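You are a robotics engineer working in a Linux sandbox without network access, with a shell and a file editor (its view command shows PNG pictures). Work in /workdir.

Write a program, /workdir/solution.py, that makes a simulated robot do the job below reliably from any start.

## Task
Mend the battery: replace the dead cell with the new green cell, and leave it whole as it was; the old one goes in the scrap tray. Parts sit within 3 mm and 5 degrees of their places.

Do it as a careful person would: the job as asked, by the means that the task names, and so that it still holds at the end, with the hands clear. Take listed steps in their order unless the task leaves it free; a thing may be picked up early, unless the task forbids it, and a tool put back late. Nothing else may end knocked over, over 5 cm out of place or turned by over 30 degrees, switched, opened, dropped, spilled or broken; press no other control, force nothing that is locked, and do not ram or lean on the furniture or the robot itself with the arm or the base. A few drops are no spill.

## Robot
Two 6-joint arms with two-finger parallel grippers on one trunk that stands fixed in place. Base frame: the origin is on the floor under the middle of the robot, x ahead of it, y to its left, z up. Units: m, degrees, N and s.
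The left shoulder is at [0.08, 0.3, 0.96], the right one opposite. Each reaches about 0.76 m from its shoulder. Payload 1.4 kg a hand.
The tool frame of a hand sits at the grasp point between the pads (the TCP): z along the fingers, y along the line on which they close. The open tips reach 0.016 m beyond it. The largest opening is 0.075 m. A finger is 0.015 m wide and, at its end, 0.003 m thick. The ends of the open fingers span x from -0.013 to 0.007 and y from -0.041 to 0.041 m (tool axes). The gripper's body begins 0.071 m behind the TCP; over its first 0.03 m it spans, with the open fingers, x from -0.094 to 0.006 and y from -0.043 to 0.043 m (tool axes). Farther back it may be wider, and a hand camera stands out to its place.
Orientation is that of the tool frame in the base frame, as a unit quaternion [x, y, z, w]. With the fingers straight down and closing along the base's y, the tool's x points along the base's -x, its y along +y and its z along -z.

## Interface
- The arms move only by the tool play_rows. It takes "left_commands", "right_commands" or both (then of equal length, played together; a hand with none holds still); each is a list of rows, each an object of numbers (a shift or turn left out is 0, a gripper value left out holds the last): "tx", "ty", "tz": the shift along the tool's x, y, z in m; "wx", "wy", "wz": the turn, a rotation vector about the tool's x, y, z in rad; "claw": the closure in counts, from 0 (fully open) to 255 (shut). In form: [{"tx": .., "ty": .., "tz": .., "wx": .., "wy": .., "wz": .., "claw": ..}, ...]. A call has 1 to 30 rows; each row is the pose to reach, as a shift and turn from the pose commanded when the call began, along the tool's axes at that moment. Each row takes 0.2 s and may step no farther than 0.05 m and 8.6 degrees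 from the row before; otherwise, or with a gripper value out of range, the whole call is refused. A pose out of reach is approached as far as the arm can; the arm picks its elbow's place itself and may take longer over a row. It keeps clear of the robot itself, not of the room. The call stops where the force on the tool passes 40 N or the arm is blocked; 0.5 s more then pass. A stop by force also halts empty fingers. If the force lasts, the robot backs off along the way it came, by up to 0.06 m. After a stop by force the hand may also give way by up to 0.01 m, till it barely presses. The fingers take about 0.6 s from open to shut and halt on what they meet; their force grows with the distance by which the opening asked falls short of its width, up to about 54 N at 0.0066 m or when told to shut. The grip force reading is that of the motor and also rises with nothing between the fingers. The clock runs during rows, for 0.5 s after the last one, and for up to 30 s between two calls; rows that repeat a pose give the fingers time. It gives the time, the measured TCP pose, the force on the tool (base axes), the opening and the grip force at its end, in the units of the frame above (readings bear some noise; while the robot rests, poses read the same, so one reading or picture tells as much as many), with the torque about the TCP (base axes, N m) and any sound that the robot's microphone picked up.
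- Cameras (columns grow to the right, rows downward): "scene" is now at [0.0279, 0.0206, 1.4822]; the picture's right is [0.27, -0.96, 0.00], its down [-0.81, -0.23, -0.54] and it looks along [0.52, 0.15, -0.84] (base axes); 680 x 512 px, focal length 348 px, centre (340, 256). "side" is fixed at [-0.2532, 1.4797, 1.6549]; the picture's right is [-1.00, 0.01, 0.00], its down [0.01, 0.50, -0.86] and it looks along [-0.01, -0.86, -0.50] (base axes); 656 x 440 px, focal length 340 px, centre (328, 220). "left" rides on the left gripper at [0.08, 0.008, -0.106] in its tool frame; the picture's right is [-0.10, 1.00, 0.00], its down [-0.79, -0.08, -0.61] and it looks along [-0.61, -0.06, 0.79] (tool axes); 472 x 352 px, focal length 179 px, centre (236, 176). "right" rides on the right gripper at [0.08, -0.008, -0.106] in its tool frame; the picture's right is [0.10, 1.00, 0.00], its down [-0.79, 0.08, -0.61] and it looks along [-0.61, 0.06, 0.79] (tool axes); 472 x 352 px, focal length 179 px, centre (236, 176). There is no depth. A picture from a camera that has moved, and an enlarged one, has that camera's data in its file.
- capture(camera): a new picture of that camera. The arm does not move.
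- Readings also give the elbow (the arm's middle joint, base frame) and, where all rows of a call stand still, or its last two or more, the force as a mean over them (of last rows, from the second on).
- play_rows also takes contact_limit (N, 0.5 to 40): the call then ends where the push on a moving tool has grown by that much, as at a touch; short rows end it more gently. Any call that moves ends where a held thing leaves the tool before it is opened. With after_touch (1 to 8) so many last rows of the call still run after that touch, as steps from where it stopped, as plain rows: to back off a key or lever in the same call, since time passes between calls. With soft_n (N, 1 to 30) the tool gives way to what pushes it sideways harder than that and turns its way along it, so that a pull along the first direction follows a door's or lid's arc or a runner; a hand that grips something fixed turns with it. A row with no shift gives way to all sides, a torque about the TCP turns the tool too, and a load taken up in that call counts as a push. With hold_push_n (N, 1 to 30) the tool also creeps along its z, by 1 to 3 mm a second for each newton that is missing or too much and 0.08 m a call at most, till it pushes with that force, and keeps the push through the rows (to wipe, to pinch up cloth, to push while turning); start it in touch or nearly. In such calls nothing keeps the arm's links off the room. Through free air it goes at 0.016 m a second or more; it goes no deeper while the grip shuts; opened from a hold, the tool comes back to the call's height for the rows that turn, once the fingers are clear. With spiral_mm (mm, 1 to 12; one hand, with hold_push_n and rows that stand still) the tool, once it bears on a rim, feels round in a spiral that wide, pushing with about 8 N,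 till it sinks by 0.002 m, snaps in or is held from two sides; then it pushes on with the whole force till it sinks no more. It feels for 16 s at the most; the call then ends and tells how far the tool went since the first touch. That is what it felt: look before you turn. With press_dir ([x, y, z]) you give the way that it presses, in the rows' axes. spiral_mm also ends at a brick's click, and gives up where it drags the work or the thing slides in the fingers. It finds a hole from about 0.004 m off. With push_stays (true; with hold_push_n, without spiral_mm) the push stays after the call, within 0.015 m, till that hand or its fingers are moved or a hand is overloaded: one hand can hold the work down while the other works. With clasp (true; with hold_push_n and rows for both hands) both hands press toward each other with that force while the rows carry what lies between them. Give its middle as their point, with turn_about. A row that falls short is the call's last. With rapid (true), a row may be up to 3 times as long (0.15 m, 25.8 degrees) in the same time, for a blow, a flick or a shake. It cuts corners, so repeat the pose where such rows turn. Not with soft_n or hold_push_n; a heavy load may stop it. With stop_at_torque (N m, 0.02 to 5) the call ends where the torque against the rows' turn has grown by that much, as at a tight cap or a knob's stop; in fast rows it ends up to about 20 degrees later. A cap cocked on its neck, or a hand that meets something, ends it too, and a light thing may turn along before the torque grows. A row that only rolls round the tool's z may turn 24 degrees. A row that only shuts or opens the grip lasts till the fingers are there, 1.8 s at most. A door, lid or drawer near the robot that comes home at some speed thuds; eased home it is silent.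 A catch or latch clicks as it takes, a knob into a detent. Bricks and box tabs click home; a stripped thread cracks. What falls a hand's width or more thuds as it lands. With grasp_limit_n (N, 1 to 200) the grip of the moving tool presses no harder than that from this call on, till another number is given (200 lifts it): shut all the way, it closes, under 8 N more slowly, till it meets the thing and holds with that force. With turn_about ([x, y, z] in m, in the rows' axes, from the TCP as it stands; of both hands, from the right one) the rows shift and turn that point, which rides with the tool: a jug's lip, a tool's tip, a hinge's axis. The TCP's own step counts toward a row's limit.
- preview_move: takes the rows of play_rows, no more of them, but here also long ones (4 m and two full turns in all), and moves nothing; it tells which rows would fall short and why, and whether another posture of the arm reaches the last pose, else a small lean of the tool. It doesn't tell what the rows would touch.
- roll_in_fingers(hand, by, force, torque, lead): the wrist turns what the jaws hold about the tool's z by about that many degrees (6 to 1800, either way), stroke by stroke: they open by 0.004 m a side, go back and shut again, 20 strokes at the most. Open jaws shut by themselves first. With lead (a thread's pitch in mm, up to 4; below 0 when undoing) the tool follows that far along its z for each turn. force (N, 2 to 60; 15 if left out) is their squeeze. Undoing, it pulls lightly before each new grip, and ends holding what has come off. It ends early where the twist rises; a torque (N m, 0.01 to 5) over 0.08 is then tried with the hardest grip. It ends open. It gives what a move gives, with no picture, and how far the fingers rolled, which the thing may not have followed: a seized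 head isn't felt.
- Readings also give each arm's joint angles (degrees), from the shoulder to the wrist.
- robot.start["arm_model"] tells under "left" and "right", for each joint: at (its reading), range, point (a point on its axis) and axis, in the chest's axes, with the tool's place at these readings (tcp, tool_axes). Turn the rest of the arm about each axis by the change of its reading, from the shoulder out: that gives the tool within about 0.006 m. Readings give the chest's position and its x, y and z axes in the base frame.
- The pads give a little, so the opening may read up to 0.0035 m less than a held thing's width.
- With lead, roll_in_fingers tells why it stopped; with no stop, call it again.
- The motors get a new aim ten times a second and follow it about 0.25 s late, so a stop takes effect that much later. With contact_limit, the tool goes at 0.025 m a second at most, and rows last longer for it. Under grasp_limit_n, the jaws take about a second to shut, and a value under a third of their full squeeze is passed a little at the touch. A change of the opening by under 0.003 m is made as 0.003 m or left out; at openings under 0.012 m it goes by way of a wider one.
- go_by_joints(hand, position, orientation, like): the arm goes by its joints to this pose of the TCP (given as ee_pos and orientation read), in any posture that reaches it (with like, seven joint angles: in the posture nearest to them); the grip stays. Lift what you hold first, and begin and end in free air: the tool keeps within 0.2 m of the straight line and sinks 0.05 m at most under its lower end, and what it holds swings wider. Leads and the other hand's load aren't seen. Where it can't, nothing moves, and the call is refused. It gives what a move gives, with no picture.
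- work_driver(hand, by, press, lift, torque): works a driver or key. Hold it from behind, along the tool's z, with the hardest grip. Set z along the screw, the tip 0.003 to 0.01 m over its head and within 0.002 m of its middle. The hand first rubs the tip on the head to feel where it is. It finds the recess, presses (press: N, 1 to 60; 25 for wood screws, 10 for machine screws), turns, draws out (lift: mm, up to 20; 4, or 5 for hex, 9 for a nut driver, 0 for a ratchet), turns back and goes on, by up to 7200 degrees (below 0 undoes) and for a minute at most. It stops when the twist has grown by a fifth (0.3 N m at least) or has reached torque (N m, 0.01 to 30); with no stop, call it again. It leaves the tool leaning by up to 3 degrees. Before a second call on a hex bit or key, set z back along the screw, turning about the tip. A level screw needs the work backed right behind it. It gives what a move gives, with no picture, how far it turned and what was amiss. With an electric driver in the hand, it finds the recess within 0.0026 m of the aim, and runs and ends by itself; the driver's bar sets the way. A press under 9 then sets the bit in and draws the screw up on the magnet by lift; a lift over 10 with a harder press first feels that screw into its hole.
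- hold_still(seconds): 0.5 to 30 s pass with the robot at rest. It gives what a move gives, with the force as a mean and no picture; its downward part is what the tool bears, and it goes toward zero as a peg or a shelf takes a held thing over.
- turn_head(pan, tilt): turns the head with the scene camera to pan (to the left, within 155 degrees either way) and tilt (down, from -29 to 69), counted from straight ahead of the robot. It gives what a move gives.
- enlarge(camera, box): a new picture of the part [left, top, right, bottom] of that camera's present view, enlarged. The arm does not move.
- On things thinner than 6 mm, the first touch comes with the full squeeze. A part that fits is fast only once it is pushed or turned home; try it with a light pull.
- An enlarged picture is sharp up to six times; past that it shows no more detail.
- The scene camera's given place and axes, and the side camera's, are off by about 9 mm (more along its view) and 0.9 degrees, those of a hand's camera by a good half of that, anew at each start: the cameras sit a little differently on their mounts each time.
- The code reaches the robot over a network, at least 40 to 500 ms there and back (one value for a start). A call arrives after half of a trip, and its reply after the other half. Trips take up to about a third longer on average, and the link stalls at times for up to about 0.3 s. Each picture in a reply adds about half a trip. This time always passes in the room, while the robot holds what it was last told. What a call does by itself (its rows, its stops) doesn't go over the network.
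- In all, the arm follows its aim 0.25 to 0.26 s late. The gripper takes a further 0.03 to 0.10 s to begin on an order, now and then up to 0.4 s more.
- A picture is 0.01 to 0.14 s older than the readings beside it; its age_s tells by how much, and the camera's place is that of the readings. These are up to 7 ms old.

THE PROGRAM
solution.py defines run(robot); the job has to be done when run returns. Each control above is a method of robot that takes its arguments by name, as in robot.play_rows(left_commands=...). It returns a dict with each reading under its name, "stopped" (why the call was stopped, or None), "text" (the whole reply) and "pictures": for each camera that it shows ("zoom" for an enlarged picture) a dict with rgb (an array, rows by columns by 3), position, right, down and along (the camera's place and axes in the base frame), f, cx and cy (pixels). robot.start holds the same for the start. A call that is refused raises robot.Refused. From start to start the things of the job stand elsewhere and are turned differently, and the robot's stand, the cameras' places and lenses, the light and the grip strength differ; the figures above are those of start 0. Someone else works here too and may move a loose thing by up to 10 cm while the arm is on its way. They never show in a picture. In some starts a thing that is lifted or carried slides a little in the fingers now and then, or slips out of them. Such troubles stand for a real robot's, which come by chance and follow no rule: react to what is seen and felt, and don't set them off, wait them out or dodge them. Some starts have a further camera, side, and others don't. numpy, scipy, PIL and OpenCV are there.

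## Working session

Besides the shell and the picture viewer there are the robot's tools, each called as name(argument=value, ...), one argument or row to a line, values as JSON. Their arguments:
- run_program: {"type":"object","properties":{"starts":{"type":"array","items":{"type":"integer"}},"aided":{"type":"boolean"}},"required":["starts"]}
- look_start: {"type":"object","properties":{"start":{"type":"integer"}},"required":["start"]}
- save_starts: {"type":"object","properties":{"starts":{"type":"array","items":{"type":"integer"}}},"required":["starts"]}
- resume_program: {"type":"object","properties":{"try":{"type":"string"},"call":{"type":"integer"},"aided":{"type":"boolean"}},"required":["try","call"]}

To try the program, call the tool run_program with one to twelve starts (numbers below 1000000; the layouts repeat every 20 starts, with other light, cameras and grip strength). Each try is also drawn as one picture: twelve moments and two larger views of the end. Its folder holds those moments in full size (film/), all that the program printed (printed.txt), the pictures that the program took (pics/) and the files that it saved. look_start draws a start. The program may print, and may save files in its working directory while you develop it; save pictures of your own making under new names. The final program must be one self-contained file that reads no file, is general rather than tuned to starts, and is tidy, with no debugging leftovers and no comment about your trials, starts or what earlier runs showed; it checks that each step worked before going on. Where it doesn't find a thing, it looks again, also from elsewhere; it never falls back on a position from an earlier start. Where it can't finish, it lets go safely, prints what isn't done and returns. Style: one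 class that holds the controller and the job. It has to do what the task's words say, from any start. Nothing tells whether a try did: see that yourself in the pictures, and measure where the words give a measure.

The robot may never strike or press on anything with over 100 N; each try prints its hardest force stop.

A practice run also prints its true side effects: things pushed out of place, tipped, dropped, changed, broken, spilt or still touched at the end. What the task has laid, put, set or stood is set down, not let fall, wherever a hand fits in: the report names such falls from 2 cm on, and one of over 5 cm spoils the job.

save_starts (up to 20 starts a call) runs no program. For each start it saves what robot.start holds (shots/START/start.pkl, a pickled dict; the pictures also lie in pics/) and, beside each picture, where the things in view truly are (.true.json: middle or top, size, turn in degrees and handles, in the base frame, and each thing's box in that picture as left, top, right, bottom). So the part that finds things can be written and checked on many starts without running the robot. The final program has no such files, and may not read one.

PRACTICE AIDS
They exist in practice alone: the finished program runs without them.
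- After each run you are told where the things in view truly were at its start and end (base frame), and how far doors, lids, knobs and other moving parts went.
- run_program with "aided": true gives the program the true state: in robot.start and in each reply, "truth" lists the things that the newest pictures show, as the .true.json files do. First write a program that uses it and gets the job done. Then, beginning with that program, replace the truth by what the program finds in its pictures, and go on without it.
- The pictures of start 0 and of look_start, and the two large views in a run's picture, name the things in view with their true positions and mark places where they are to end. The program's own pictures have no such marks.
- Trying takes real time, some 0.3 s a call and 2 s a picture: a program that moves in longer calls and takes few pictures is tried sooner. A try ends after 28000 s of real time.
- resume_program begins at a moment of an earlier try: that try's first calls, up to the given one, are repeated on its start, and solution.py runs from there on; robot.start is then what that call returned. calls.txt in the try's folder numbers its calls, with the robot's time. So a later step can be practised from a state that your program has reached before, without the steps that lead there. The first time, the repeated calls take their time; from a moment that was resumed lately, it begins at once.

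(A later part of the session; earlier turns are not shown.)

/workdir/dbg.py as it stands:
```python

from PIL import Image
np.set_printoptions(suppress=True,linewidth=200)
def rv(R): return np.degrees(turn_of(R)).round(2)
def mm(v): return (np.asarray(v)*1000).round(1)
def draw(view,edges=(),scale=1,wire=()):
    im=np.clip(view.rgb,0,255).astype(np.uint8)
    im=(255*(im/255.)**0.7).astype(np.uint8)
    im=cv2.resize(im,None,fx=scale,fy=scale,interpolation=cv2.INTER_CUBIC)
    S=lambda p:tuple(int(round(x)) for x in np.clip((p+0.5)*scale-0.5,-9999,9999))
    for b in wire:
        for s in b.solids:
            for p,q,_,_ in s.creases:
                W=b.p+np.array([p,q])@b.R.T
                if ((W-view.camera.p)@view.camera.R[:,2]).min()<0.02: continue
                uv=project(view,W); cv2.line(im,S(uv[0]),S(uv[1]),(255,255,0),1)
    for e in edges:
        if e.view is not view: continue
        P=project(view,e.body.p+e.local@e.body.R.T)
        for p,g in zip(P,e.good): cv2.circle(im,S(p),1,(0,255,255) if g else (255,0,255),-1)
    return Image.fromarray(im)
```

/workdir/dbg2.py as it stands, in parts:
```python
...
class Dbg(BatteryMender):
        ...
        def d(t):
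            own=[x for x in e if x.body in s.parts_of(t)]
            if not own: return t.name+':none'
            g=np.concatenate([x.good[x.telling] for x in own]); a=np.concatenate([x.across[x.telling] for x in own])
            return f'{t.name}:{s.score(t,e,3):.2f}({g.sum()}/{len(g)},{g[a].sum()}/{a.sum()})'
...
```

View /workdir/runs/032_start85/film.png

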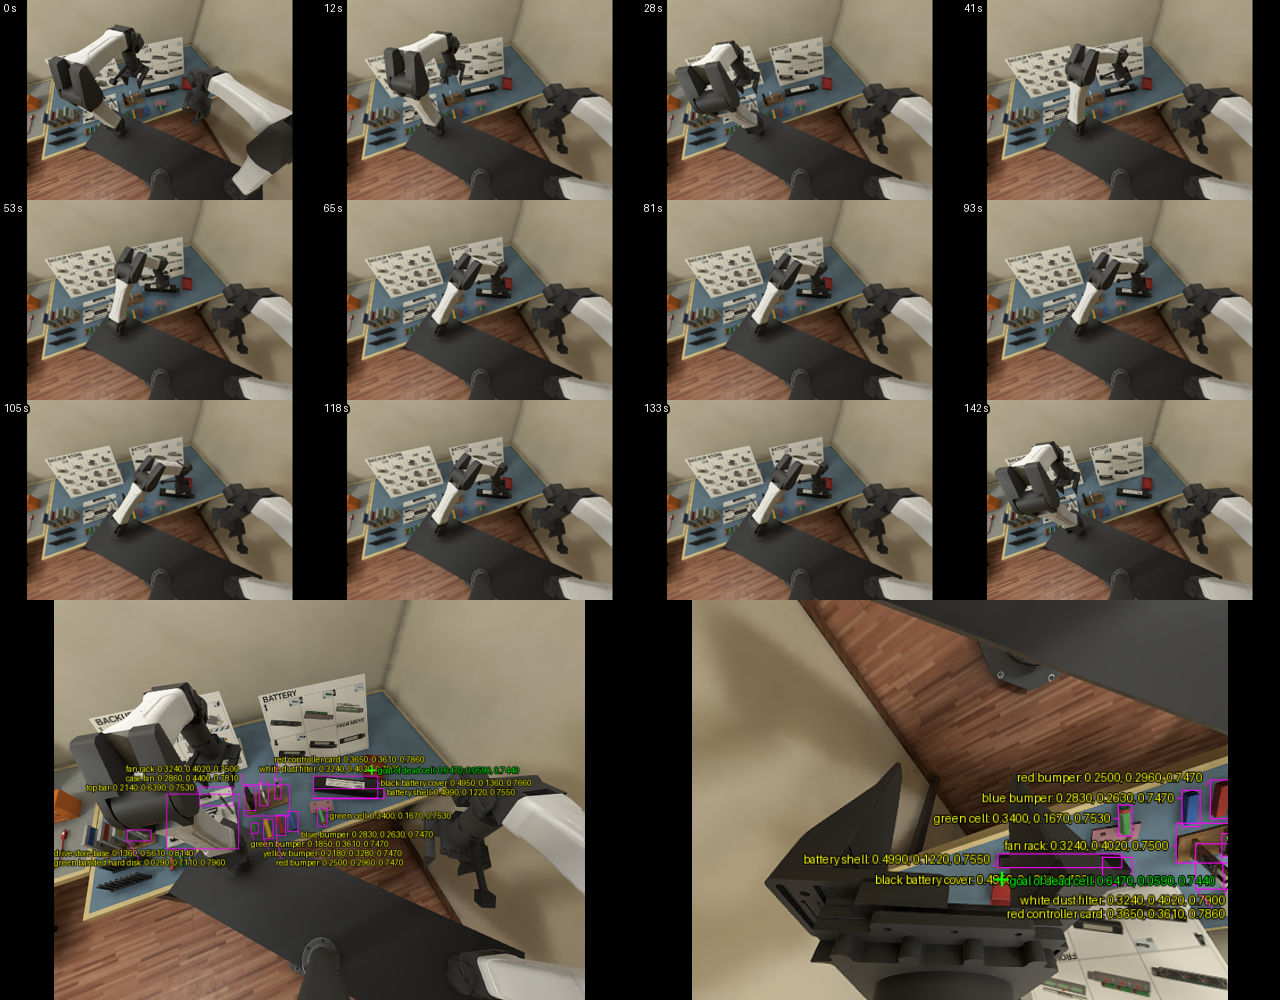

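```bash
cd /workdir; ls runs/032_start85 | grep -E "fit0(18|20|21|24)"; cat mont.py; cat dv.py; cat runs/032_start85/printed.txt | cut -c1-250 | head -30
```

```text
fit018.pkl
fit018_0.jpg
fit018_1.jpg
fit020.pkl
fit020_0.jpg
fit020_1.jpg
fit021.pkl
fit021_0.jpg
fit021_1.jpg
fit024.pkl
fit024_0.jpg
fit024_1.jpg
import sys
from PIL import Image, ImageDraw
def mont(files,out,cols=2,scale=1.0,labels=None):
    ims=[Image.open(f).convert('RGB') if isinstance(f,str) else f for f in files]
    ims=[i.resize((int(i.width*scale),int(i.height*scale)),Image.LANCZOS) for i in ims]
    w=max(i.width for i in ims);h=max(i.height for i in ims)
    rows=(len(ims)+cols-1)//cols
    M=Image.new('RGB',(w*cols,h*rows))
    for k,i in enumerate(ims):
        M.paste(i,((k%cols)*w,(k//cols)*h))
        ImageDraw.Draw(M).text(((k%cols)*w+3,(k//cols)*h+3),labels[k] if labels else (files[k][-34:] if isinstance(files[k],str) else str(k)),fill=(255,255,0))
    M.save(out)
if __name__=='__main__':
    mont(sys.argv[4:],sys.argv[1],int(sys.argv[2]),float(sys.argv[3]))
"""offline helpers"""
import pickle,json,glob,sys,time
import numpy as np,cv2
from PIL import Image
from mont import mont
def build(extra=''):
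    src=''.join(open('/workdir/src/'+f).read() for f in sorted(__import__('os').listdir('/workdir/src')) if f.endswith('.py'))
    return src+extra
exec(build())
exec(open('/workdir/dbg.py').read())
def load(path):
    d=json.load(open(path.replace('.png','.json'))); d={k:np.array(v) if isinstance(v,list) else v for k,v in d.items()}
    d['rgb']=np.array(Image.open(path).convert('RGB')); return d
def truth_of(s):
    T={}
    for f in glob.glob(f'/workdir/shots/{s}/pics/*.true.json'):
        for t in json.load(open(f))['things']:
            if 'centre' in t: T[t['name']]=t
    return T
def state(path):
    m=BatteryMender.__new__(BatteryMender); vars(m).update(pickle.load(open(path,'rb'))); m.trunk.solids=trunk_shape(); m.least_score=0.5; m.failed=[]; return m
def refit(run,n,fresh=False):
    st,views,things,reach,guess=pickle.load(open(f'{run}/fit{n:03d}.pkl','rb'))
    m=BatteryMender.__new__(BatteryMender); vars(m).update(st)
    if 'bench' not in st:
        m.clutter=state(run+'/state.pkl').clutter; m.bench=shadow_of(MAP[m.bench_top()])
    if fresh:
        m.tray.solids=tray_shape(); m.strip.solids=strip_shape(); m.cover.solids=cover_shape(); m.shell.solids=shell_shape()
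        for c in m.cells+[m.new_cell]: c.solids=cell_shape(c.solids[0].colour)
    pngs=[f for f in sorted(glob.glob(run+'/pics/*.png'),key=lambda f:int(f.split('/')[-1].split('_')[0])) if '/000_' not in f]
    calls=[]; k=1
    for l in open(run+'/calls.txt'):
        k+=1
        if l.split()[-1] in('capture','enlarge'):
            k+=json.load(open(pngs[len(calls)].replace('.png','.json')))['position'][2]<1.3
            calls.append(k)
    for v in views: v.rgb=(load(pngs[calls.index(v.file)])['rgb']*v.gain).astype(np.float32)
    return m,views,things,reach,guess
def mapim(m,extra=()):
    H=m.heights(); im=cv2.applyColorMap((np.sqrt(H/0.3)*255).clip(0,255).astype(np.uint8),cv2.COLORMAP_TURBO)[...,::-1].copy(); im[m.bench_top()&(H==0)]=(200,200,200)
    im=cv2.resize(im,None,fx=3,fy=3,interpolation=cv2.INTER_NEAREST)
    for t,p,R,c in extra:
        P=p+points_of(t.solids)@R.T; q=((P[:,:2]-MAP[0,0,:2])/MAP_STEP*3+1)[:,::-1]
        cv2.polylines(im,[cv2.convexHull(q.astype(np.int32))],True,c,2)
    return Image.fromarray(im[::-1,::-1]).crop((60,130,660,640))
Trouble: the left arm was stopped: stopped in row 6 (left hand): the force on the tool passed its limit at 44 N (the readings are from after the stop); the commanded pose is now the measured one
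Trouble: the left arm was stopped: stopped in row 2 (left hand): the force on the tool passed its limit at 42 N (the readings are from after the stop); the commanded pose is now the measured one
Trouble: the left arm was stopped: stopped in row 2 (left hand): the force on the tool passed its limit at 43 N (the readings are from after the stop); the commanded pose is now the measured one
Trouble: the left arm was stopped: stopped in row 2 (left hand): the force on the tool passed its limit at 44 N (the readings are from after the stop); the commanded pose is now the measured one
Trouble: the left arm was stopped: stopped in row 2 (left hand): the force on the tool passed its limit at 43 N (the readings are from after the stop); the commanded pose is now the measured one
Trouble: the left arm was stopped: stopped in row 3 (left hand): the force on the tool passed its limit at 44 N (the readings are from after the stop); the commanded pose is now the measured one
Trouble: the left arm was stopped: stopped in row 3 (left hand): the force on the tool passed its limit at 45 N (the readings are from after the stop); the commanded pose is now the measured one
Trouble: the left arm was stopped: stopped in row 5 (left hand): the force on the tool passed its limit at 43 N (the readings are from after the stop); the commanded pose is now the measured one
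Not done: taking the cover off; taking the clamp strip off; putting the dead cell in the scrap tray; putting the new cell in; fitting the clamp strip; fitting the cover; putting the battery back in its place; the last check
```

```bash
cd /workdir; r=runs/032_start85; python3 mont.py tmp_m.png 2 1.0 $r/fit018_0.jpg $r/fit018_1.jpg $r/fit020_0.jpg $r/fit020_1.jpg; grep -n -v "fit[0-9]" runs/032_start90/log.txt | cut -c1-200 | sed -n '30,175p'
```

```text
47:[44 49.6]        play left 8 [] p [500.6 275.6 791.3] F [1.0, -0.8, -3.9] w 0.0492
50:[47 49.6]      in hand battery [ 0.7 -0.1 -1.4] [-0.76 -0.08  0.03]
51:[47 49.6] plan battery left lean 20   -> [538. 226. 740.] -94 tilt 0 True 0.0s
52:[47 49.6] set_down battery
53:[48 51.9]        play left 1 [] p [500.  276.7 796.9] F [-0.3, 0.1, -4.0] w 0.0492
54:[49 55.0]        play left 12 [] p [540.4 228.7 802.3] F [-2.9, 0.0, -3.2] w 0.0492
55:[50 55.9]        play left 1 [] p [536.8 226.7 793.8] F [0.1, -0.8, -2.1] w 0.0492
58:[53 55.9]      in hand battery [ 0.8 -0.  -1.1] [-0.89  0.38 -0.09]
59:[54 58.3]        play left 2 [] p [536.9 225.8 780.5] F [-1.8, -0.5, -2.9] w 0.0492
60:[55 59.6]        play left 3 [] p [538.1 226.5 773.4] F [-2.0, -1.2, 2.4] w 0.0492
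61:[56 60.8]        play left 2 [] p [538.8 226.9 772.5] F [-2.3, 0.3, 0.8] w 0.075
62:[57 62.7]        play left 6 [] p [539.9 227.3 823.4] F [-0.7, 0.2, -1.6] w 0.075
65:[60 62.7] pull_off cover
66:[61 66.6]        play left 10 [] p [381.9 391.6 895.1] F [2.6, 0.9, 0.2] w 0.075
67:[62 69.2]        play left 10 [] p [220.  441.1 973. ] F [0.3, 0.2, -1.6] w 0.075
68:[63 70.7]        play right 2 [] p [ 239.9 -181.7  960.5] F [-0.7, -0.8, 0.2] w 0.04
69:[64 74.8]        play right 17 [] p [525.2  81.1 845.1] F [-3.6, -3.2, 0.5] w 0.04
74:[66 74.8] FAIL in pull_off the battery is not where it should be
75:[66 74.8] RECOVER
76:[66 74.8] find battery
81:[69 74.8]    state [('battery', [539.3, 223.1, 740.0], -94.5), ('new cell', [451.2, 90.8, 750.5], 63.1), ('scrap tray', [639.3, 31.7, 740.0], -1.7)]
82:[69 74.8] bring_battery
83:[69 74.8] pull_off cover
84:[70 81.3]        play right 2 [] p [525.3  81.4 845.3] F [-1.7, -1.2, -0.8] w 0.04
85:[71 82.2]        play right 1 [] p [523.7  81.3 841.1] F [-2.9, -2.5, 0.7] w 0.04
90:[73 82.2] FAIL in pull_off the battery is not where it should be
91:[73 82.2] RECOVER
92:[73 82.2] find battery
97:[76 82.2]    state [('battery', [539.3, 223.0, 740.0], -94.5), ('new cell', [451.2, 90.7, 750.6], 63.1), ('scrap tray', [639.3, 31.5, 740.0], -1.7)]
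98:[76 82.2] bring_battery
99:[76 82.2] pull_off cover
100:[77 88.6]        play right 2 [] p [523.8  81.4 841.1] F [-2.7, -1.5, -0.4] w 0.04
101:[78 89.5]        play right 1 [] p [521.2  80.2 837.4] F [3.3, 1.8, -0.4] w 0.04
108:[84 93.1]        play right 2 [] p [533.9  83.2 840.4] F [-1.2, -0.4, -0.1] w 0.0
109:[84 93.1] clasp cover ('cover', 'left', 0.06, 30, 0, 0)
110:[85 94.2]        play left 2 [] p [218.2 439.7 973.3] F [0.1, 0.4, -0.5] w 0.075
111:[86 97.0]        play left 10 [] p [431.7 362.4 902.6] F [-2.2, -0.7, -0.9] w 0.075
112:[87 99.6]        play left 10 [] p [534.1 162.9 834.7] F [-3.0, -0.4, -0.2] w 0.075
115:[91 101.8]        play left 2 [] p [530.2 164.2 794.4] F [-0.1, -0.5, -0.2] w 0.075
118:[95 104.1]        play left 3 [] p [530.1 163.8 773.8] F [-0.8, -0.4, 0.2] w 0.075
119:[96 105.0]        play left 1 [] p [531.4 163.9 771.6] F [-2.3, -0.1, 0.6] w 0.075
120:[97 107.0]        play left 2 [] p [532.3 163.1 771.2] F [0.4, -0.1, 0.6] w 0.0492
121:[98 108.3]        play right 3 [] p [518.6  81.1 779.2] F [-1.0, -1.4, 1.1] w 0.0
122:[99 109.1]        play right 1 [] p [520.1  79.7 777.2] F [-1.9, -1.0, 0.8] w 0.0
123:[100 111.4]        play right 8 ['hold_push_n', 'press_dir', 'push_stays'] p [519.3  83.6 766.6] F [-5.5, -8.1, 22.0] w 0.0
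124:[101 111.4]    !! None pop
125:[101 113.7]        play left 8 [] p [532.  166.9 783.1] F [-1.0, 0.4, -0.8] w 0.0492
126:[102 115.2]        play right 4 [] p [519.9  83.  783.9] F [-1.0, -1.4, 0.4] w 0.0
127:[103 116.1]        play right 1 [] p [519.8  82.8 790.5] F [-0.2, 0.6, -1.4] w 0.0
128:[104 120.2]        play right 17 [] p [ 240.3 -176.5  963.4] F [1.0, 0.6, 0.9] w 0.0
129:[105 121.4]        play left 3 [] p [530.3 165.7 812.3] F [0.4, -0.3, -1.5] w 0.0492
132:[108 121.4]      in hand cover [ 2.7  0.1 -1.7] [ 0.15 -0.34  0.36]
133:[108 121.4]      off seat cover [[5.6, -2.2, 32.4], [5.3, -6.6, 43.6]]
134:[108 121.4] set_aside cover
135:[108 121.4] plan cover left lean 30  rough -> [446. 354. 740.] -90 tilt 0 True 2.4s
136:[108 121.4] set_down cover
137:[109 126.3]        play left 1 [] p [530.7 165.7 823.3] F [0.0, 0.4, -0.9] w 0.0492
138:[110 128.2]        play left 6 [] p [446.7 289.6 822.8] F [2.7, 0.4, -1.5] w 0.0492
139:[111 129.3]        play left 2 [] p [446.7 294.5 783.9] F [0.1, -0.2, -0.6] w 0.0492
142:[114 129.3]      in hand cover [ 2.5  0.2 -1.7] [ 0.03 -0.34  0.36]
143:[115 131.8]        play left 3 [] p [444.  295.2 770.4] F [0.1, -0.9, 0.6] w 0.0492
144:[116 133.1]        play left 3 [] p [445.5 292.9 761.3] F [-2.3, -0.5, 8.9] w 0.0492
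145:[117 134.4]        play left 2 [] p [442.5 292.8 759.7] F [-3.3, 1.4, 3.5] w 0.0748
146:[118 136.3]        play left 6 [] p [446.  292.2 811.7] F [0.3, 0.0, -1.0] w 0.075
149:[121 136.3] == step done True
150:[121 136.3]    state [('battery', [539.8, 230.5, 740.0], -92.7), ('cover', [446.7, 354.1, 740.0], -90.0), ('new cell', [449.5, 89.2, 750.2], 63.1), ('scrap tray', [636.9, 30.0, 740.0], -1.8)]
151:[121 136.3] bring_battery
152:[121 136.3] pull_off clamp strip
153:[122 140.9]        play left 10 [] p [331.2 425.7 892.5] F [-0.2, 1.0, -1.3] w 0.075
154:[123 143.6]        play left 10 [] p [220.5 439.3 970.3] F [0.7, -0.2, -1.0] w 0.075
155:[124 144.9]        play right 2 [] p [ 239.9 -177.2  963.5] F [0.5, 0.6, -0.3] w 0.04
156:[125 149.0]        play right 17 [] p [529.1  83.9 842.3] F [-4.1, -2.3, -0.4] w 0.04
159:[129 151.4]        play right 2 [] p [529.2  84.1 844.1] F [-3.6, -1.5, 1.3] w 0.0
160:[129 151.4] clasp clamp strip ('clamp strip', 'left', 0.015, 18, 0, 0)
161:[130 152.8]        play left 2 [] p [219.3 439.1 970.7] F [0.6, 0.4, 0.2] w 0.0316
162:[131 156.3]        play left 13 [] p [255.6 153.5 906.8] F [-2.1, -0.1, -0.6] w 0.0316
163:[132 160.4]        play left 17 [] p [535.6 217.4 845.8] F [-3.8, -0.1, -0.7] w 0.0316
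166:[136 162.6]        play left 2 [] p [533.1 219.  808.9] F [-0.4, 0.5, 0.5] w 0.0316
169:[140 165.2]        play left 3 [] p [532.7 219.5 786.9] F [1.4, -0.5, 0.2] w 0.0316
170:[141 166.0]        play left 1 [] p [532.6 219.3 784.2] F [-2.7, 0.3, 1.0] w 0.0316
171:[142 166.9]        play left 1 [] p [536.  219.  784.1] F [-4.0, 0.9, 0.9] w 0.0316
172:[143 167.8]        play left 1 [] p [533.  219.7 783.3] F [2.7, -0.4, -0.7] w 0.0316
173:[144 167.8]    !! None pop
174:[144 169.1]        play left 2 [] p [533.1 219.9 784.6] F [0.5, -0.2, -0.2] w 0.0128
175:[145 170.3]        play right 3 [] p [524.9  86.6 777.7] F [-3.3, -2.0, 0.0] w 0.0
176:[146 171.2]        play right 1 [] p [528.5  90.  778.2] F [0.8, 0.3, 0.6] w 0.0
177:[147 173.5]        play right 8 ['hold_push_n', 'press_dir', 'push_stays'] p [527.7  90.6 767.9] F [-3.1, -7.8, 21.2] w 0.0
178:[148 175.8]        play left 8 [] p [534.2 220.9 796.7] F [2.7, -0.6, -1.1] w 0.0128
179:[149 178.1]        play left 8 [] p [533.8 220.9 811.7] F [1.4, -0.5, -0.2] w 0.0128
180:[150 180.7]        play left 10 [] p [533.1 217.7 787.4] F [-3.4, 0.8, 0.3] w 0.0128
181:[150 180.7] FAIL in pull_off the clamp strip did not come off
182:[150 180.7] RECOVER
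183:[151 182.2]        play right 4 [] p [528.   92.7 782.4] F [-0.4, -0.6, -0.7] w 0.0
184:[152 183.5]        play left 2 [] p [534.1 218.2 787.8] F [-2.6, -0.3, -0.3] w 0.0318
185:[153 185.3]        play left 6 [] p [533.7 218.1 839.2] F [0.0, -1.2, -0.9] w 0.0318
186:[153 185.3]    state [('battery', [539.5, 230.5, 740.0], -92.8), ('cover', [446.2, 354.3, 740.0], -90.0), ('new cell', [448.9, 89.3, 750.3], 63.2), ('scrap tray', [636.4, 30.1, 740.0], -1.8)]
187:[153 185.3] bring_battery
188:[153 185.3] pull_off clamp strip
189:[154 190.2]        play left 12 [] p [258.3 148.6 906.4] F [1.3, -0.4, 0.2] w 0.0318
190:[155 194.2]        play left 17 [] p [217.4 439.  973.3] F [-0.4, 0.8, 0.6] w 0.0318
191:[156 195.5]        play right 2 [] p [528.6  92.1 784.1] F [1.9, 2.2, -0.5] w 0.04
192:[157 196.5]        play right 1 [] p [528.2  92.4 799.6] F [1.7, 1.0, -0.4] w 0.04
193:[158 197.7]        play right 2 [] p [526.5  88.8 840.9] F [-1.4, -1.2, -1.6] w 0.04
196:[161 197.7]    MISSING ['battery']
197:[161 197.7] FAIL in pull_off the battery is not where it should be
198:[161 197.7] RECOVER
199:[161 197.7] find battery
206:[169 206.2]        play right 17 [] p [ 242.4 -178.9  961.2] F [-0.7, -0.9, 0.0] w 0.04
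211:[173 210.8]        play left 9 [] p [200.6 321.5 968.2] F [-0.1, -0.5, -0.4] w 0.0318
212:[174 213.9]        play left 12 [] p [298.4 199.2 967.1] F [-1.8, 0.9, -0.6] w 0.0318
213:[175 214.7]        play left 1 [] p [300.5 198.2 951.8] F [0.9, 0.5, 1.3] w 0.0318
224:[186 222.2]        play left 13 [] p [301.6 300.9 949. ] F [-1.0, -0.6, 0.6] w 0.0318
233:[196 222.2]    state [('battery', [540.3, 243.6, 740.0], -91.4), ('cover', [446.2, 354.2, 740.0], -90.0), ('new cell', [448.7, 89.3, 750.3], 63.1), ('scrap tray', [636.1, 30.0, 740.0], -1.9)]
234:[196 222.2] bring_battery
235:[196 222.2] plan battery left lean 20   -> [526. 190. 740.] -91 tilt 0 True 0.1s
236:[196 222.2] clasp battery ('clamp strip', 'left', 0, 20, 0, 0)
237:[197 227.7]        play left 2 [] p [301.4 301.  949.7] F [0.1, 0.1, -0.2] w 0.0318
238:[198 231.6]        play left 16 [] p [535.4 247.  846. ] F [0.7, 0.4, 0.5] w 0.0318
241:[202 233.8]        play left 2 [] p [537.  245.7 809.1] F [0.1, -0.7, 1.1] w 0.0318
242:[203 234.7]        play left 1 [] p [538.8 244.  806.2] F [-2.6, -0.6, -0.6] w 0.0318
245:[207 237.0]        play left 3 [] p [538.3 244.3 787.1] F [-0.5, -0.7, 0.4] w 0.0318
246:[208 238.1]        play left 1 [] p [537.8 244.9 784.5] F [1.7, -0.1, 0.1] w 0.0318
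247:[209 239.4]        play left 2 [] p [538.1 245.  784.3] F [-1.4, -0.1, -0.8] w 0.0128
248:[210 241.7]        play left 8 [] p [538.2 245.7 802.1] F [0.3, -0.2, -0.7] w 0.0128
253:[213 241.7]    MISSING ['battery']
254:[213 241.7]      in hand battery [-0. -0. -0.] [ 0. -0. -0.]
255:[213 241.7] plan battery left lean 20   -> [526. 190. 740.] -91 tilt 0 True 0.0s
256:[213 241.7] set_down battery
257:[214 244.7]        play left 3 [] p [518.7 194.9 806.1] F [3.5, -0.8, -0.4] w 0.0128
262:[217 244.7]    MISSING ['battery']
263:[217 244.7]      in hand battery [-0. -0. -0.] [ 0. -0. -0.]
264:[218 247.5]        play left 3 [] p [521.5 194.1 796.4] F [-0.1, -0.5, 0.3] w 0.0128
265:[219 248.9]        play left 4 [] p [521.5 193.9 785.1] F [-3.6, 0.9, 3.3] w 0.0128
266:[220 250.2]        play left 2 [] p [519.8 194.  784.4] F [-0.3, 0.1, 7.4] w 0.0316
267:[221 252.1]        play left 6 [] p [521.  193.  834.2] F [2.9, -0.2, -1.2] w 0.0318
270:[224 252.1]    MISSING ['battery']
271:[224 252.1] FAIL in set_down the battery is not where it should be
272:[224 252.1] FAIL in bring_battery the battery is not where it should be
273:[224 252.1] RECOVER
274:[224 252.1] find battery
279:[231 260.0]        play left 17 [] p [251.6 134.4 903.6] F [1.1, -0.4, 0.0] w 0.0318
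280:[232 263.5]        play left 14 [] p [218.8 440.2 972.1] F [-1.8, -1.0, -1.3] w 0.0318
285:[236 267.5]        play left 9 [] p [199.2 322.1 972.8] F [0.1, 0.6, 1.2] w 0.0318
286:[237 270.6]        play left 12 [] p [297.3 200.9 975.9] F [-1.4, 0.2, -0.9] w 0.0318
287:[238 271.8]        play left 2 [] p [301.2 199.4 949.8] F [0.2, 0.0, -0.3] w 0.0318
294:[247 278.2]        play left 13 [] p [301.4 300.  949.2] F [-1.5, 0.1, -0.4] w 0.0318
```

View /workdir/tmp_m.png

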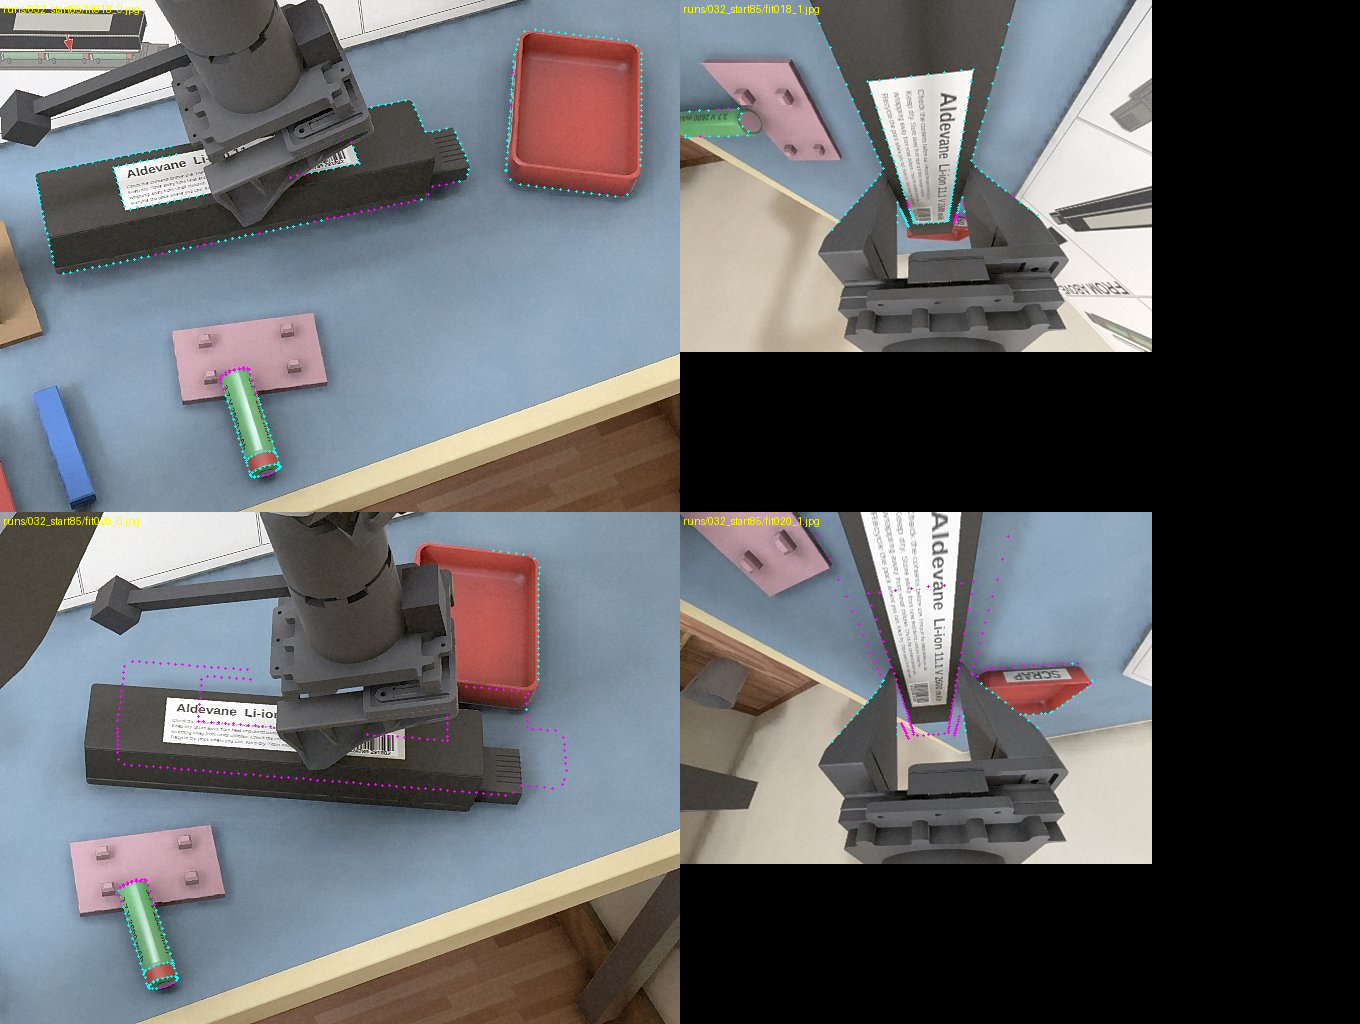

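```bash
cd /workdir; for s in 71 84 87 88 90; do echo "=== $s"; grep -n -B7 "FAIL in" runs/032_start$s/log.txt | grep -E "fit|FAIL|MISSING" | cut -c1-170 | head -24; done
```

```text
=== 71
129-[122 156.6]   fit45 r12 battery:0.48(76/109,4/24) cover:0.79(158/196,35/46) new cell:0.86(82/96,46/58) scrap tray:0.85(85/98,29/35)
130-[122 156.6]   fit46 r4 cover:0.73(155/205,31/46) new cell:0.86(82/96,46/58) scrap tray:0.88(87/98,30/34)
131-[122 156.6]   fit47 r12 cover:0.77(158/203,35/46) new cell:0.86(82/96,46/58) scrap tray:0.85(85/98,28/34)
133-[122 156.6]    MISSING ['battery']
136:[122 156.6] FAIL in pull_off the battery is not where it should be
299-[255 332.4]   fit96 r4 clamp strip:0.91(176/196,11/11)
300-[255 332.4]   fit97 r12 clamp strip:0.92(177/196,11/11)
302-[259 334.9]   fit98 r4 clamp strip:0.41(81/167,1/10)
303-[259 334.9]   fit99 r12 clamp strip:0.45(106/183,1/10)
304-[259 334.9]    MISSING ['clamp strip']
305:[259 334.9] FAIL in clasp the clamp strip is not where it should be
306:[259 334.9] FAIL in put_in the clamp strip is not where it should be
=== 84
376-[329 334.6]   fit114 r12 cover:0.94(206/217,57/61) battery:0.32(133/444,70/170)
377-[329 334.6]   fit115 r4 cover:0.87(199/221,50/61)
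378-[329 334.6]   fit116 r12 cover:0.88(205/225,51/61)
380-[329 334.6]    MISSING ['battery']
383:[329 334.6] FAIL in seat the battery is not where it should be
384:[329 334.6] FAIL in put_in the battery is not where it should be
400-[339 341.5]   fit122 r12 cover:0.92(246/272,74/74) battery:0.12(35/332,20/136)
401-[339 341.5]   fit123 r4 cover:0.85(215/267,70/70)
402-[339 341.5]   fit124 r12 cover:0.85(214/266,70/70)
404-[339 341.5]    MISSING ['battery']
407:[339 341.5] FAIL in seat the battery is not where it should be
408:[339 341.5] FAIL in put_in the battery is not where it should be
=== 87
264-[230 296.9]   fit84 r4 clamp strip:0.07(0/182,0/8)
265-[230 296.9]   fit85 r12 clamp strip:0.07(0/182,0/8)
266-[230 296.9]    MISSING ['clamp strip']
267:[230 296.9] FAIL in clasp the clamp strip is not where it should be
268:[230 296.9] FAIL in put_in the clamp strip is not where it should be
=== 88
103-[98 116.7]   fit35 r12 battery:0.29(98/203,5/65) cover:0.68(170/225,23/41) new cell:0.89(134/149,62/74) scrap tray:0.70(96/136,55/62)
104-[98 116.7]   fit36 r4 cover:0.69(172/225,23/41) new cell:0.89(133/148,62/74) scrap tray:0.71(96/135,54/61)
105-[98 116.7]   fit37 r12 cover:0.68(171/226,23/41) new cell:0.89(134/149,62/74) scrap tray:0.70(96/136,55/62)
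107-[98 116.7]    MISSING ['battery']
110:[98 116.7] FAIL in pull_off the battery is not where it should be
=== 90
70-[66 74.8]   fit24 r12 battery:0.11(4/99,4/17)
71-[66 74.8]   fit25 r25 battery:0.41(37/106,7/18)
72-[66 74.8]   fit26 r12 battery:0.11(4/99,4/17)
73-[66 74.8]   fit27 r25 battery:0.41(37/106,7/18)
74:[66 74.8] FAIL in pull_off the battery is not where it should be
86-[73 82.2]   fit32 r12 battery:0.09(1/98,1/17)
87-[73 82.2]   fit33 r25 battery:0.32(29/107,4/18)
88-[73 82.2]   fit34 r12 battery:0.09(1/96,0/17)
89-[73 82.2]   fit35 r25 battery:0.36(32/107,5/18)
90:[73 82.2] FAIL in pull_off the battery is not where it should be
181:[150 180.7] FAIL in pull_off the clamp strip did not come off
194-[161 197.7]   fit62 r4 battery:0.19(244/702,12/215)
195-[161 197.7]   fit63 r12 battery:0.30(288/687,33/213)
196-[161 197.7]    MISSING ['battery']
197:[161 197.7] FAIL in pull_off the battery is not where it should be
268-[224 252.1]   fit104 r4 battery:0.05(32/710,4/202)
269-[224 252.1]   fit105 r12 battery:0.05(33/712,3/202)
270-[224 252.1]    MISSING ['battery']
271:[224 252.1] FAIL in set_down the battery is not where it should be
272:[224 252.1] FAIL in bring_battery the battery is not where it should be
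315-[270 295.6]   fit128 r4 battery:0.09(0/97,0/14) cover:0.73(122/180,18/22) new cell:0.96(86/88,52/54) scrap tray:0.97(56/56,22/22)
316-[270 295.6]   fit129 r12 battery:0.24(0/20,0/12) cover:0.83(161/189,17/21) new cell:0.97(87/88,53/54) scrap tray:0.97(56/56,22/22)
317-[270 295.6]   fit130 r4 cover:0.73(122/180,18/22) new cell:0.96(86/88,52/54) scrap tray:0.97(56/56,22/22)
318-[270 295.6]   fit131 r12 cover:0.73(122/180,18/22) new cell:0.97(87/88,53/54) scrap tray:0.97(56/56,22/22)
```

```bash
cd /workdir; cat > t50.py <<'E'
import glob,collections,re
c=collections.Counter()
for f in sorted(glob.glob('runs/0[23]*/log.txt')):
    L=open(f).read().split('\n'); ctx=''
    for i,l in enumerate(L):
        m=re.match(r'\[\d+ [\d.]+\] (clasp \w+|set_down \w+|pull_off \w+|seat \w+|RECOVER|put_in \w+)',l)
        if m: ctx=m.group(1)
        if '!!' in l and 'pop' in l:
            n=L[i+1].split('] ',1)[1].split()
            key=(ctx,' '.join(n[:4]))
            c[key]+=1
            if n[2]!='8': print(f,l,L[i+1])
for k,v in c.most_common(): print(v,k)
E
python3 t50.py; cat dbg2.py
```

```text
runs/032_start90/log.txt [144 167.8]    !! None pop [144 169.1]        play left 2 [] p [533.1 219.9 784.6] F [0.5, -0.2, -0.2] w 0.0128
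80 ('clasp cover', 'play left 8 []')
76 ('clasp clamp', 'play left 8 []')
1 ('clasp clamp', 'play left 2 []')

import pickle,time
class Dbg(BatteryMender):
    def __init__(s,robot):
        s.nfit=0; s.truth={}; s.ncall=0; s.quiet=False
        super().__init__(robot)
    def note(s,r):
        s.ncall+=1
        for t in r.get('truth') or []:
            if 'centre' in t: s.truth[t['name']]=t
        if r.get('stopped') or r.get('heard'): s.say('   !!',r.get('stopped'),r.get('heard'))
        return super().note(r)
    def say(s,*a):
        with open('log.txt','a') as f: print(f'[{s.ncall} {s.reading["t"]}]',*a,file=f)
    def fit(s,views,things,reach,guess=None):
        s.nfit+=1
        st={k:v for k,v in vars(s).items() if k in('frames','things','cov','trunk','arms','left','right','shell','cover','strip','cells','new_cell','tray','dead_cell','cameras','bench','clutter','home','reading')}
        st['reading']={k:v for k,v in s.reading.items() if k not in('pictures','truth')}
        pickle.dump((st,[SimpleNamespace(**{**vars(v),'rgb':None}) for v in views],things,reach,guess),open(f'fit{s.nfit:03d}.pkl','wb'))
        e=super().fit(views,things,reach,guess)
        for i,v in enumerate(views): draw(v,e).save(f'fit{s.nfit:03d}_{i}.jpg',quality=85)
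        def d(t):
            own=[x for x in e if x.body in s.parts_of(t)]
            if not own: return t.name+':none'
            g=np.concatenate([x.good[x.telling] for x in own]); a=np.concatenate([x.across[x.telling] for x in own])
            return f'{t.name}:{s.score(t,e,3):.2f}({g.sum()}/{len(g)},{g[a].sum()}/{a.sum()})'
        s.say(f'  fit{s.nfit} r{reach*1000:.0f}',' '.join(d(t) for t in things))
        return e
    def shoot(s,camera,points=None):
        v=super().shoot(camera,points); v.file=s.ncall; v.gain=s.gains[camera]; return v
    def state(s):
        s.say('   state',[(t.name,mm(t.p).tolist(),round(float(yaw_of(t.R)),1)) for t in s.things if t.known and t.parent is not s.shell])
    def dump(s,name):
        r=s.robot; s.robot=None; pickle.dump(vars(s),open(name,'wb')); s.robot=r
    def plan(s,thing,goals,seating):
        t0=time.process_time(); g,p,R,d=super().plan(thing,goals,seating)
        s.say('plan',thing.name,g.arm.hand,'lean',round(float(np.degrees(np.arcsin(g.axes[0,2])))),'flip' if g.axes[1,1]<0 else '','rough' if g.rough else '','->',mm(p),round(float(yaw_of(R))),'tilt',round(float(np.degrees(np.arcsin(R[2,0])))),d,f'{time.process_time()-t0:.1f}s')
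        return g,p,R,d
    def missing_in(s,views,things,u=None):
        v=super().missing_in(views,things,u)
        if v: s.say('   MISSING',[t.name for t in v])
        for t in things:
            if s.holder_of(t): s.say('     in hand',t.name,mm(-t.at@t.axes-s.holder_of(t).grasp.at),rv(s.holder_of(t).grasp.axes@t.axes))
            if t is not s.shell and s.shell in things and t is not s.tray and np.abs(s.off_seat(t)).max()<0.06: s.say('     off seat',t.name,mm(s.off_seat(t)).tolist())
        return v
    def persist(s,step):
        ok=super().persist(step); s.say('== step done',ok); s.state()
        if step==s.survey: s.dump('state.pkl')
        return ok
    def recover(s):
        s.say('RECOVER'); super().recover(); s.state()
    def play(s,arm,rows,**o):
        try: super().play(arm,rows,**o)
        finally:
            r=s.reading; s.say('       play',arm.hand,len(rows),list(o),'p',mm(arm.tool.p),'F',r[arm.hand+'_force'],'w',arm.width)
for _n in ('survey','bring_battery','pull_off','clasp','set_down','seat','put_in','find','travel','sort_cells','set_aside'):
    def _w(n):
        def f(s,*a,**k):
            if n!='travel': s.say(n,*[x.name for x in a if hasattr(x,'name')])
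            try: return getattr(BatteryMender,n)(s,*a,**k)
            except RuntimeError as e:
                s.say('FAIL in',n,e); raise
        return f
    setattr(Dbg,_n,_w(_n))
```

```bash
cd /workdir; python3 mont.py tmp_m.png 3 0.72 runs/032_start71/fit045_0.jpg runs/032_start71/fit045_1.jpg runs/032_start71/fit099_1.jpg runs/032_start84/fit114_0.jpg runs/032_start84/fit114_1.jpg runs/032_start84/fit122_0.jpg runs/032_start88/fit035_0.jpg runs/032_start88/fit035_1.jpg runs/032_start90/fit025_0.jpg; sed -n '362,420p' runs/032_start84/log.txt | cut -c1-180
```

```text
[319 327.0]   fit109 r4 battery:0.74(388/479,73/116) cover:0.96(193/200,39/39) dead cell:0.92(64/68,43/46) scrap tray:0.97(86/87,44/44)
[319 327.0]   fit110 r12 battery:0.73(374/478,72/115) cover:0.96(193/200,39/39) dead cell:0.93(65/68,44/46) scrap tray:0.98(86/86,44/44)
[319 327.0]      in hand cover [-0.3  0.1 -1.2] [-0.37  0.07  0.01]
[319 327.0] plan cover left lean 20   -> [456.1 300.  748.2] -85 tilt 0 True 0.0s
[320 329.3]        play left 2 [] p [555.2 341.9 824.2] F [-1.8, -0.7, -0.6] w 0.0492
[321 331.4]        play left 5 [] p [459.8 303.2 825. ] F [2.7, 0.5, -0.5] w 0.049
[322 332.2]        play left 1 [] p [459.5 302.2 815.6] F [0.5, -0.6, 2.6] w 0.049
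[322 332.2] seat cover
[325 332.2]   fit111 r4 cover:0.21(41/249,22/66) battery:0.03(5/364,5/151)
[325 332.2]   fit112 r12 cover:0.86(210/243,65/77) battery:0.59(259/408,73/167)
[325 332.2]      in hand cover [ 2.6 -0.5 22.9] [-1.68 -4.33  0.32]
[325 332.2]      off seat cover [[-2.1, 31.5, 8.6], [-3.2, 23.7, 30.7]]
[326 334.6]        play left 4 [] p [451.3 298.1 812.7] F [2.7, 3.0, 12.9] w 0.049
[329 334.6]   fit113 r4 cover:0.87(200/222,50/61) battery:0.29(116/414,67/169)
[329 334.6]   fit114 r12 cover:0.94(206/217,57/61) battery:0.32(133/444,70/170)
[329 334.6]   fit115 r4 cover:0.87(199/221,50/61)
[329 334.6]   fit116 r12 cover:0.88(205/225,51/61)
[329 334.6]      in hand cover [ 4.5 -0.6 22.9] [-1.77 -8.84  0.36]
[329 334.6]    MISSING ['battery']
[329 334.6]      in hand cover [ 4.5 -0.6 22.9] [-1.77 -8.84  0.36]
[329 334.6]      off seat cover [[-1.9, 29.0, 11.6], [-2.4, 21.1, 26.0]]
[329 334.6] FAIL in seat the battery is not where it should be
[329 334.6] FAIL in put_in the battery is not where it should be
[329 334.6] RECOVER
[330 337.0]        play left 2 [] p [454.  298.2 814.3] F [1.7, 3.0, 14.8] w 0.049
[330 337.0] find battery
[332 337.0]   fit117 r12 battery:0.77(364/460,122/177)
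[332 337.0]   fit118 r12 battery:0.76(365/463,120/177)
[333 337.0]   fit119 r12 battery:0.30(184/579,39/171)
[333 337.0]   fit120 r12 battery:0.29(182/577,38/171)
[333 337.0]    state [('battery', [429.5, 292.4, 740.0], -84.1), ('cover', [458.1, 299.6, 767.0], -85.1), ('dead cell', [501.7, 29.2, 753.4], -75.5), ('scrap tray', [500.9, 30.1, 7
[333 337.0] put_in cover
[333 337.0] plan cover left lean 11   -> [429.5 292.4 748. ] -84 tilt 0 True 0.0s
[334 339.6]        play left 2 [] p [433.3 292.  834.6] F [-0.4, 0.2, -1.8] w 0.049
[335 340.7]        play left 2 [] p [427.3 286.2 846.8] F [0.3, 0.2, -1.4] w 0.049
[336 341.5]        play left 1 [] p [429.7 288.5 837.2] F [1.0, -0.1, -0.5] w 0.049
[336 341.5] seat cover
[339 341.5]   fit121 r4 cover:0.85(214/268,70/70) battery:0.05(8/238,8/85)
[339 341.5]   fit122 r12 cover:0.92(246/272,74/74) battery:0.12(35/332,20/136)
[339 341.5]   fit123 r4 cover:0.85(215/267,70/70)
[339 341.5]   fit124 r12 cover:0.85(214/266,70/70)
[339 341.5]      in hand cover [ 4.  -0.6 24.7] [-1.91 -9.51  0.26]
[339 341.5]    MISSING ['battery']
[339 341.5]      in hand cover [ 4.  -0.6 24.7] [-1.91 -9.51  0.26]
[339 341.5]      off seat cover [[1.9, -3.5, 38.9], [1.9, -2.5, 39.6]]
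[339 341.5] FAIL in seat the battery is not where it should be
[339 341.5] FAIL in put_in the battery is not where it should be
[339 341.5] RECOVER
[340 343.7]        play left 2 [] p [427.2 288.9 836. ] F [0.3, -0.8, -0.3] w 0.049
[340 343.7] find battery
[342 343.7]   fit125 r12 battery:0.67(295/425,99/180)
[342 343.7]   fit126 r12 battery:0.67(296/425,102/182)
[343 343.7]   fit127 r12 battery:0.31(190/550,35/164)
[343 343.7]   fit128 r12 battery:0.28(182/553,31/170)
[343 343.7]    state [('battery', [407.0, 287.8, 740.0], -82.3), ('cover', [426.8, 292.0, 786.9], -83.7), ('dead cell', [501.7, 29.2, 753.4], -75.5), ('scrap tray', [500.9, 30.2, 7
[343 343.7] put_in cover
[343 343.7] plan cover left lean 10   -> [407.  287.8 748. ] -82 tilt 0 True 0.0s
[344 346.1]        play left 1 [] p [427.2 289.6 842.5] F [-0.3, 0.2, -0.4] w 0.049
[345 346.9]        play left 1 [] p [405.8 285.7 844.4] F [2.4, 1.3, 0.0] w 0.049
```

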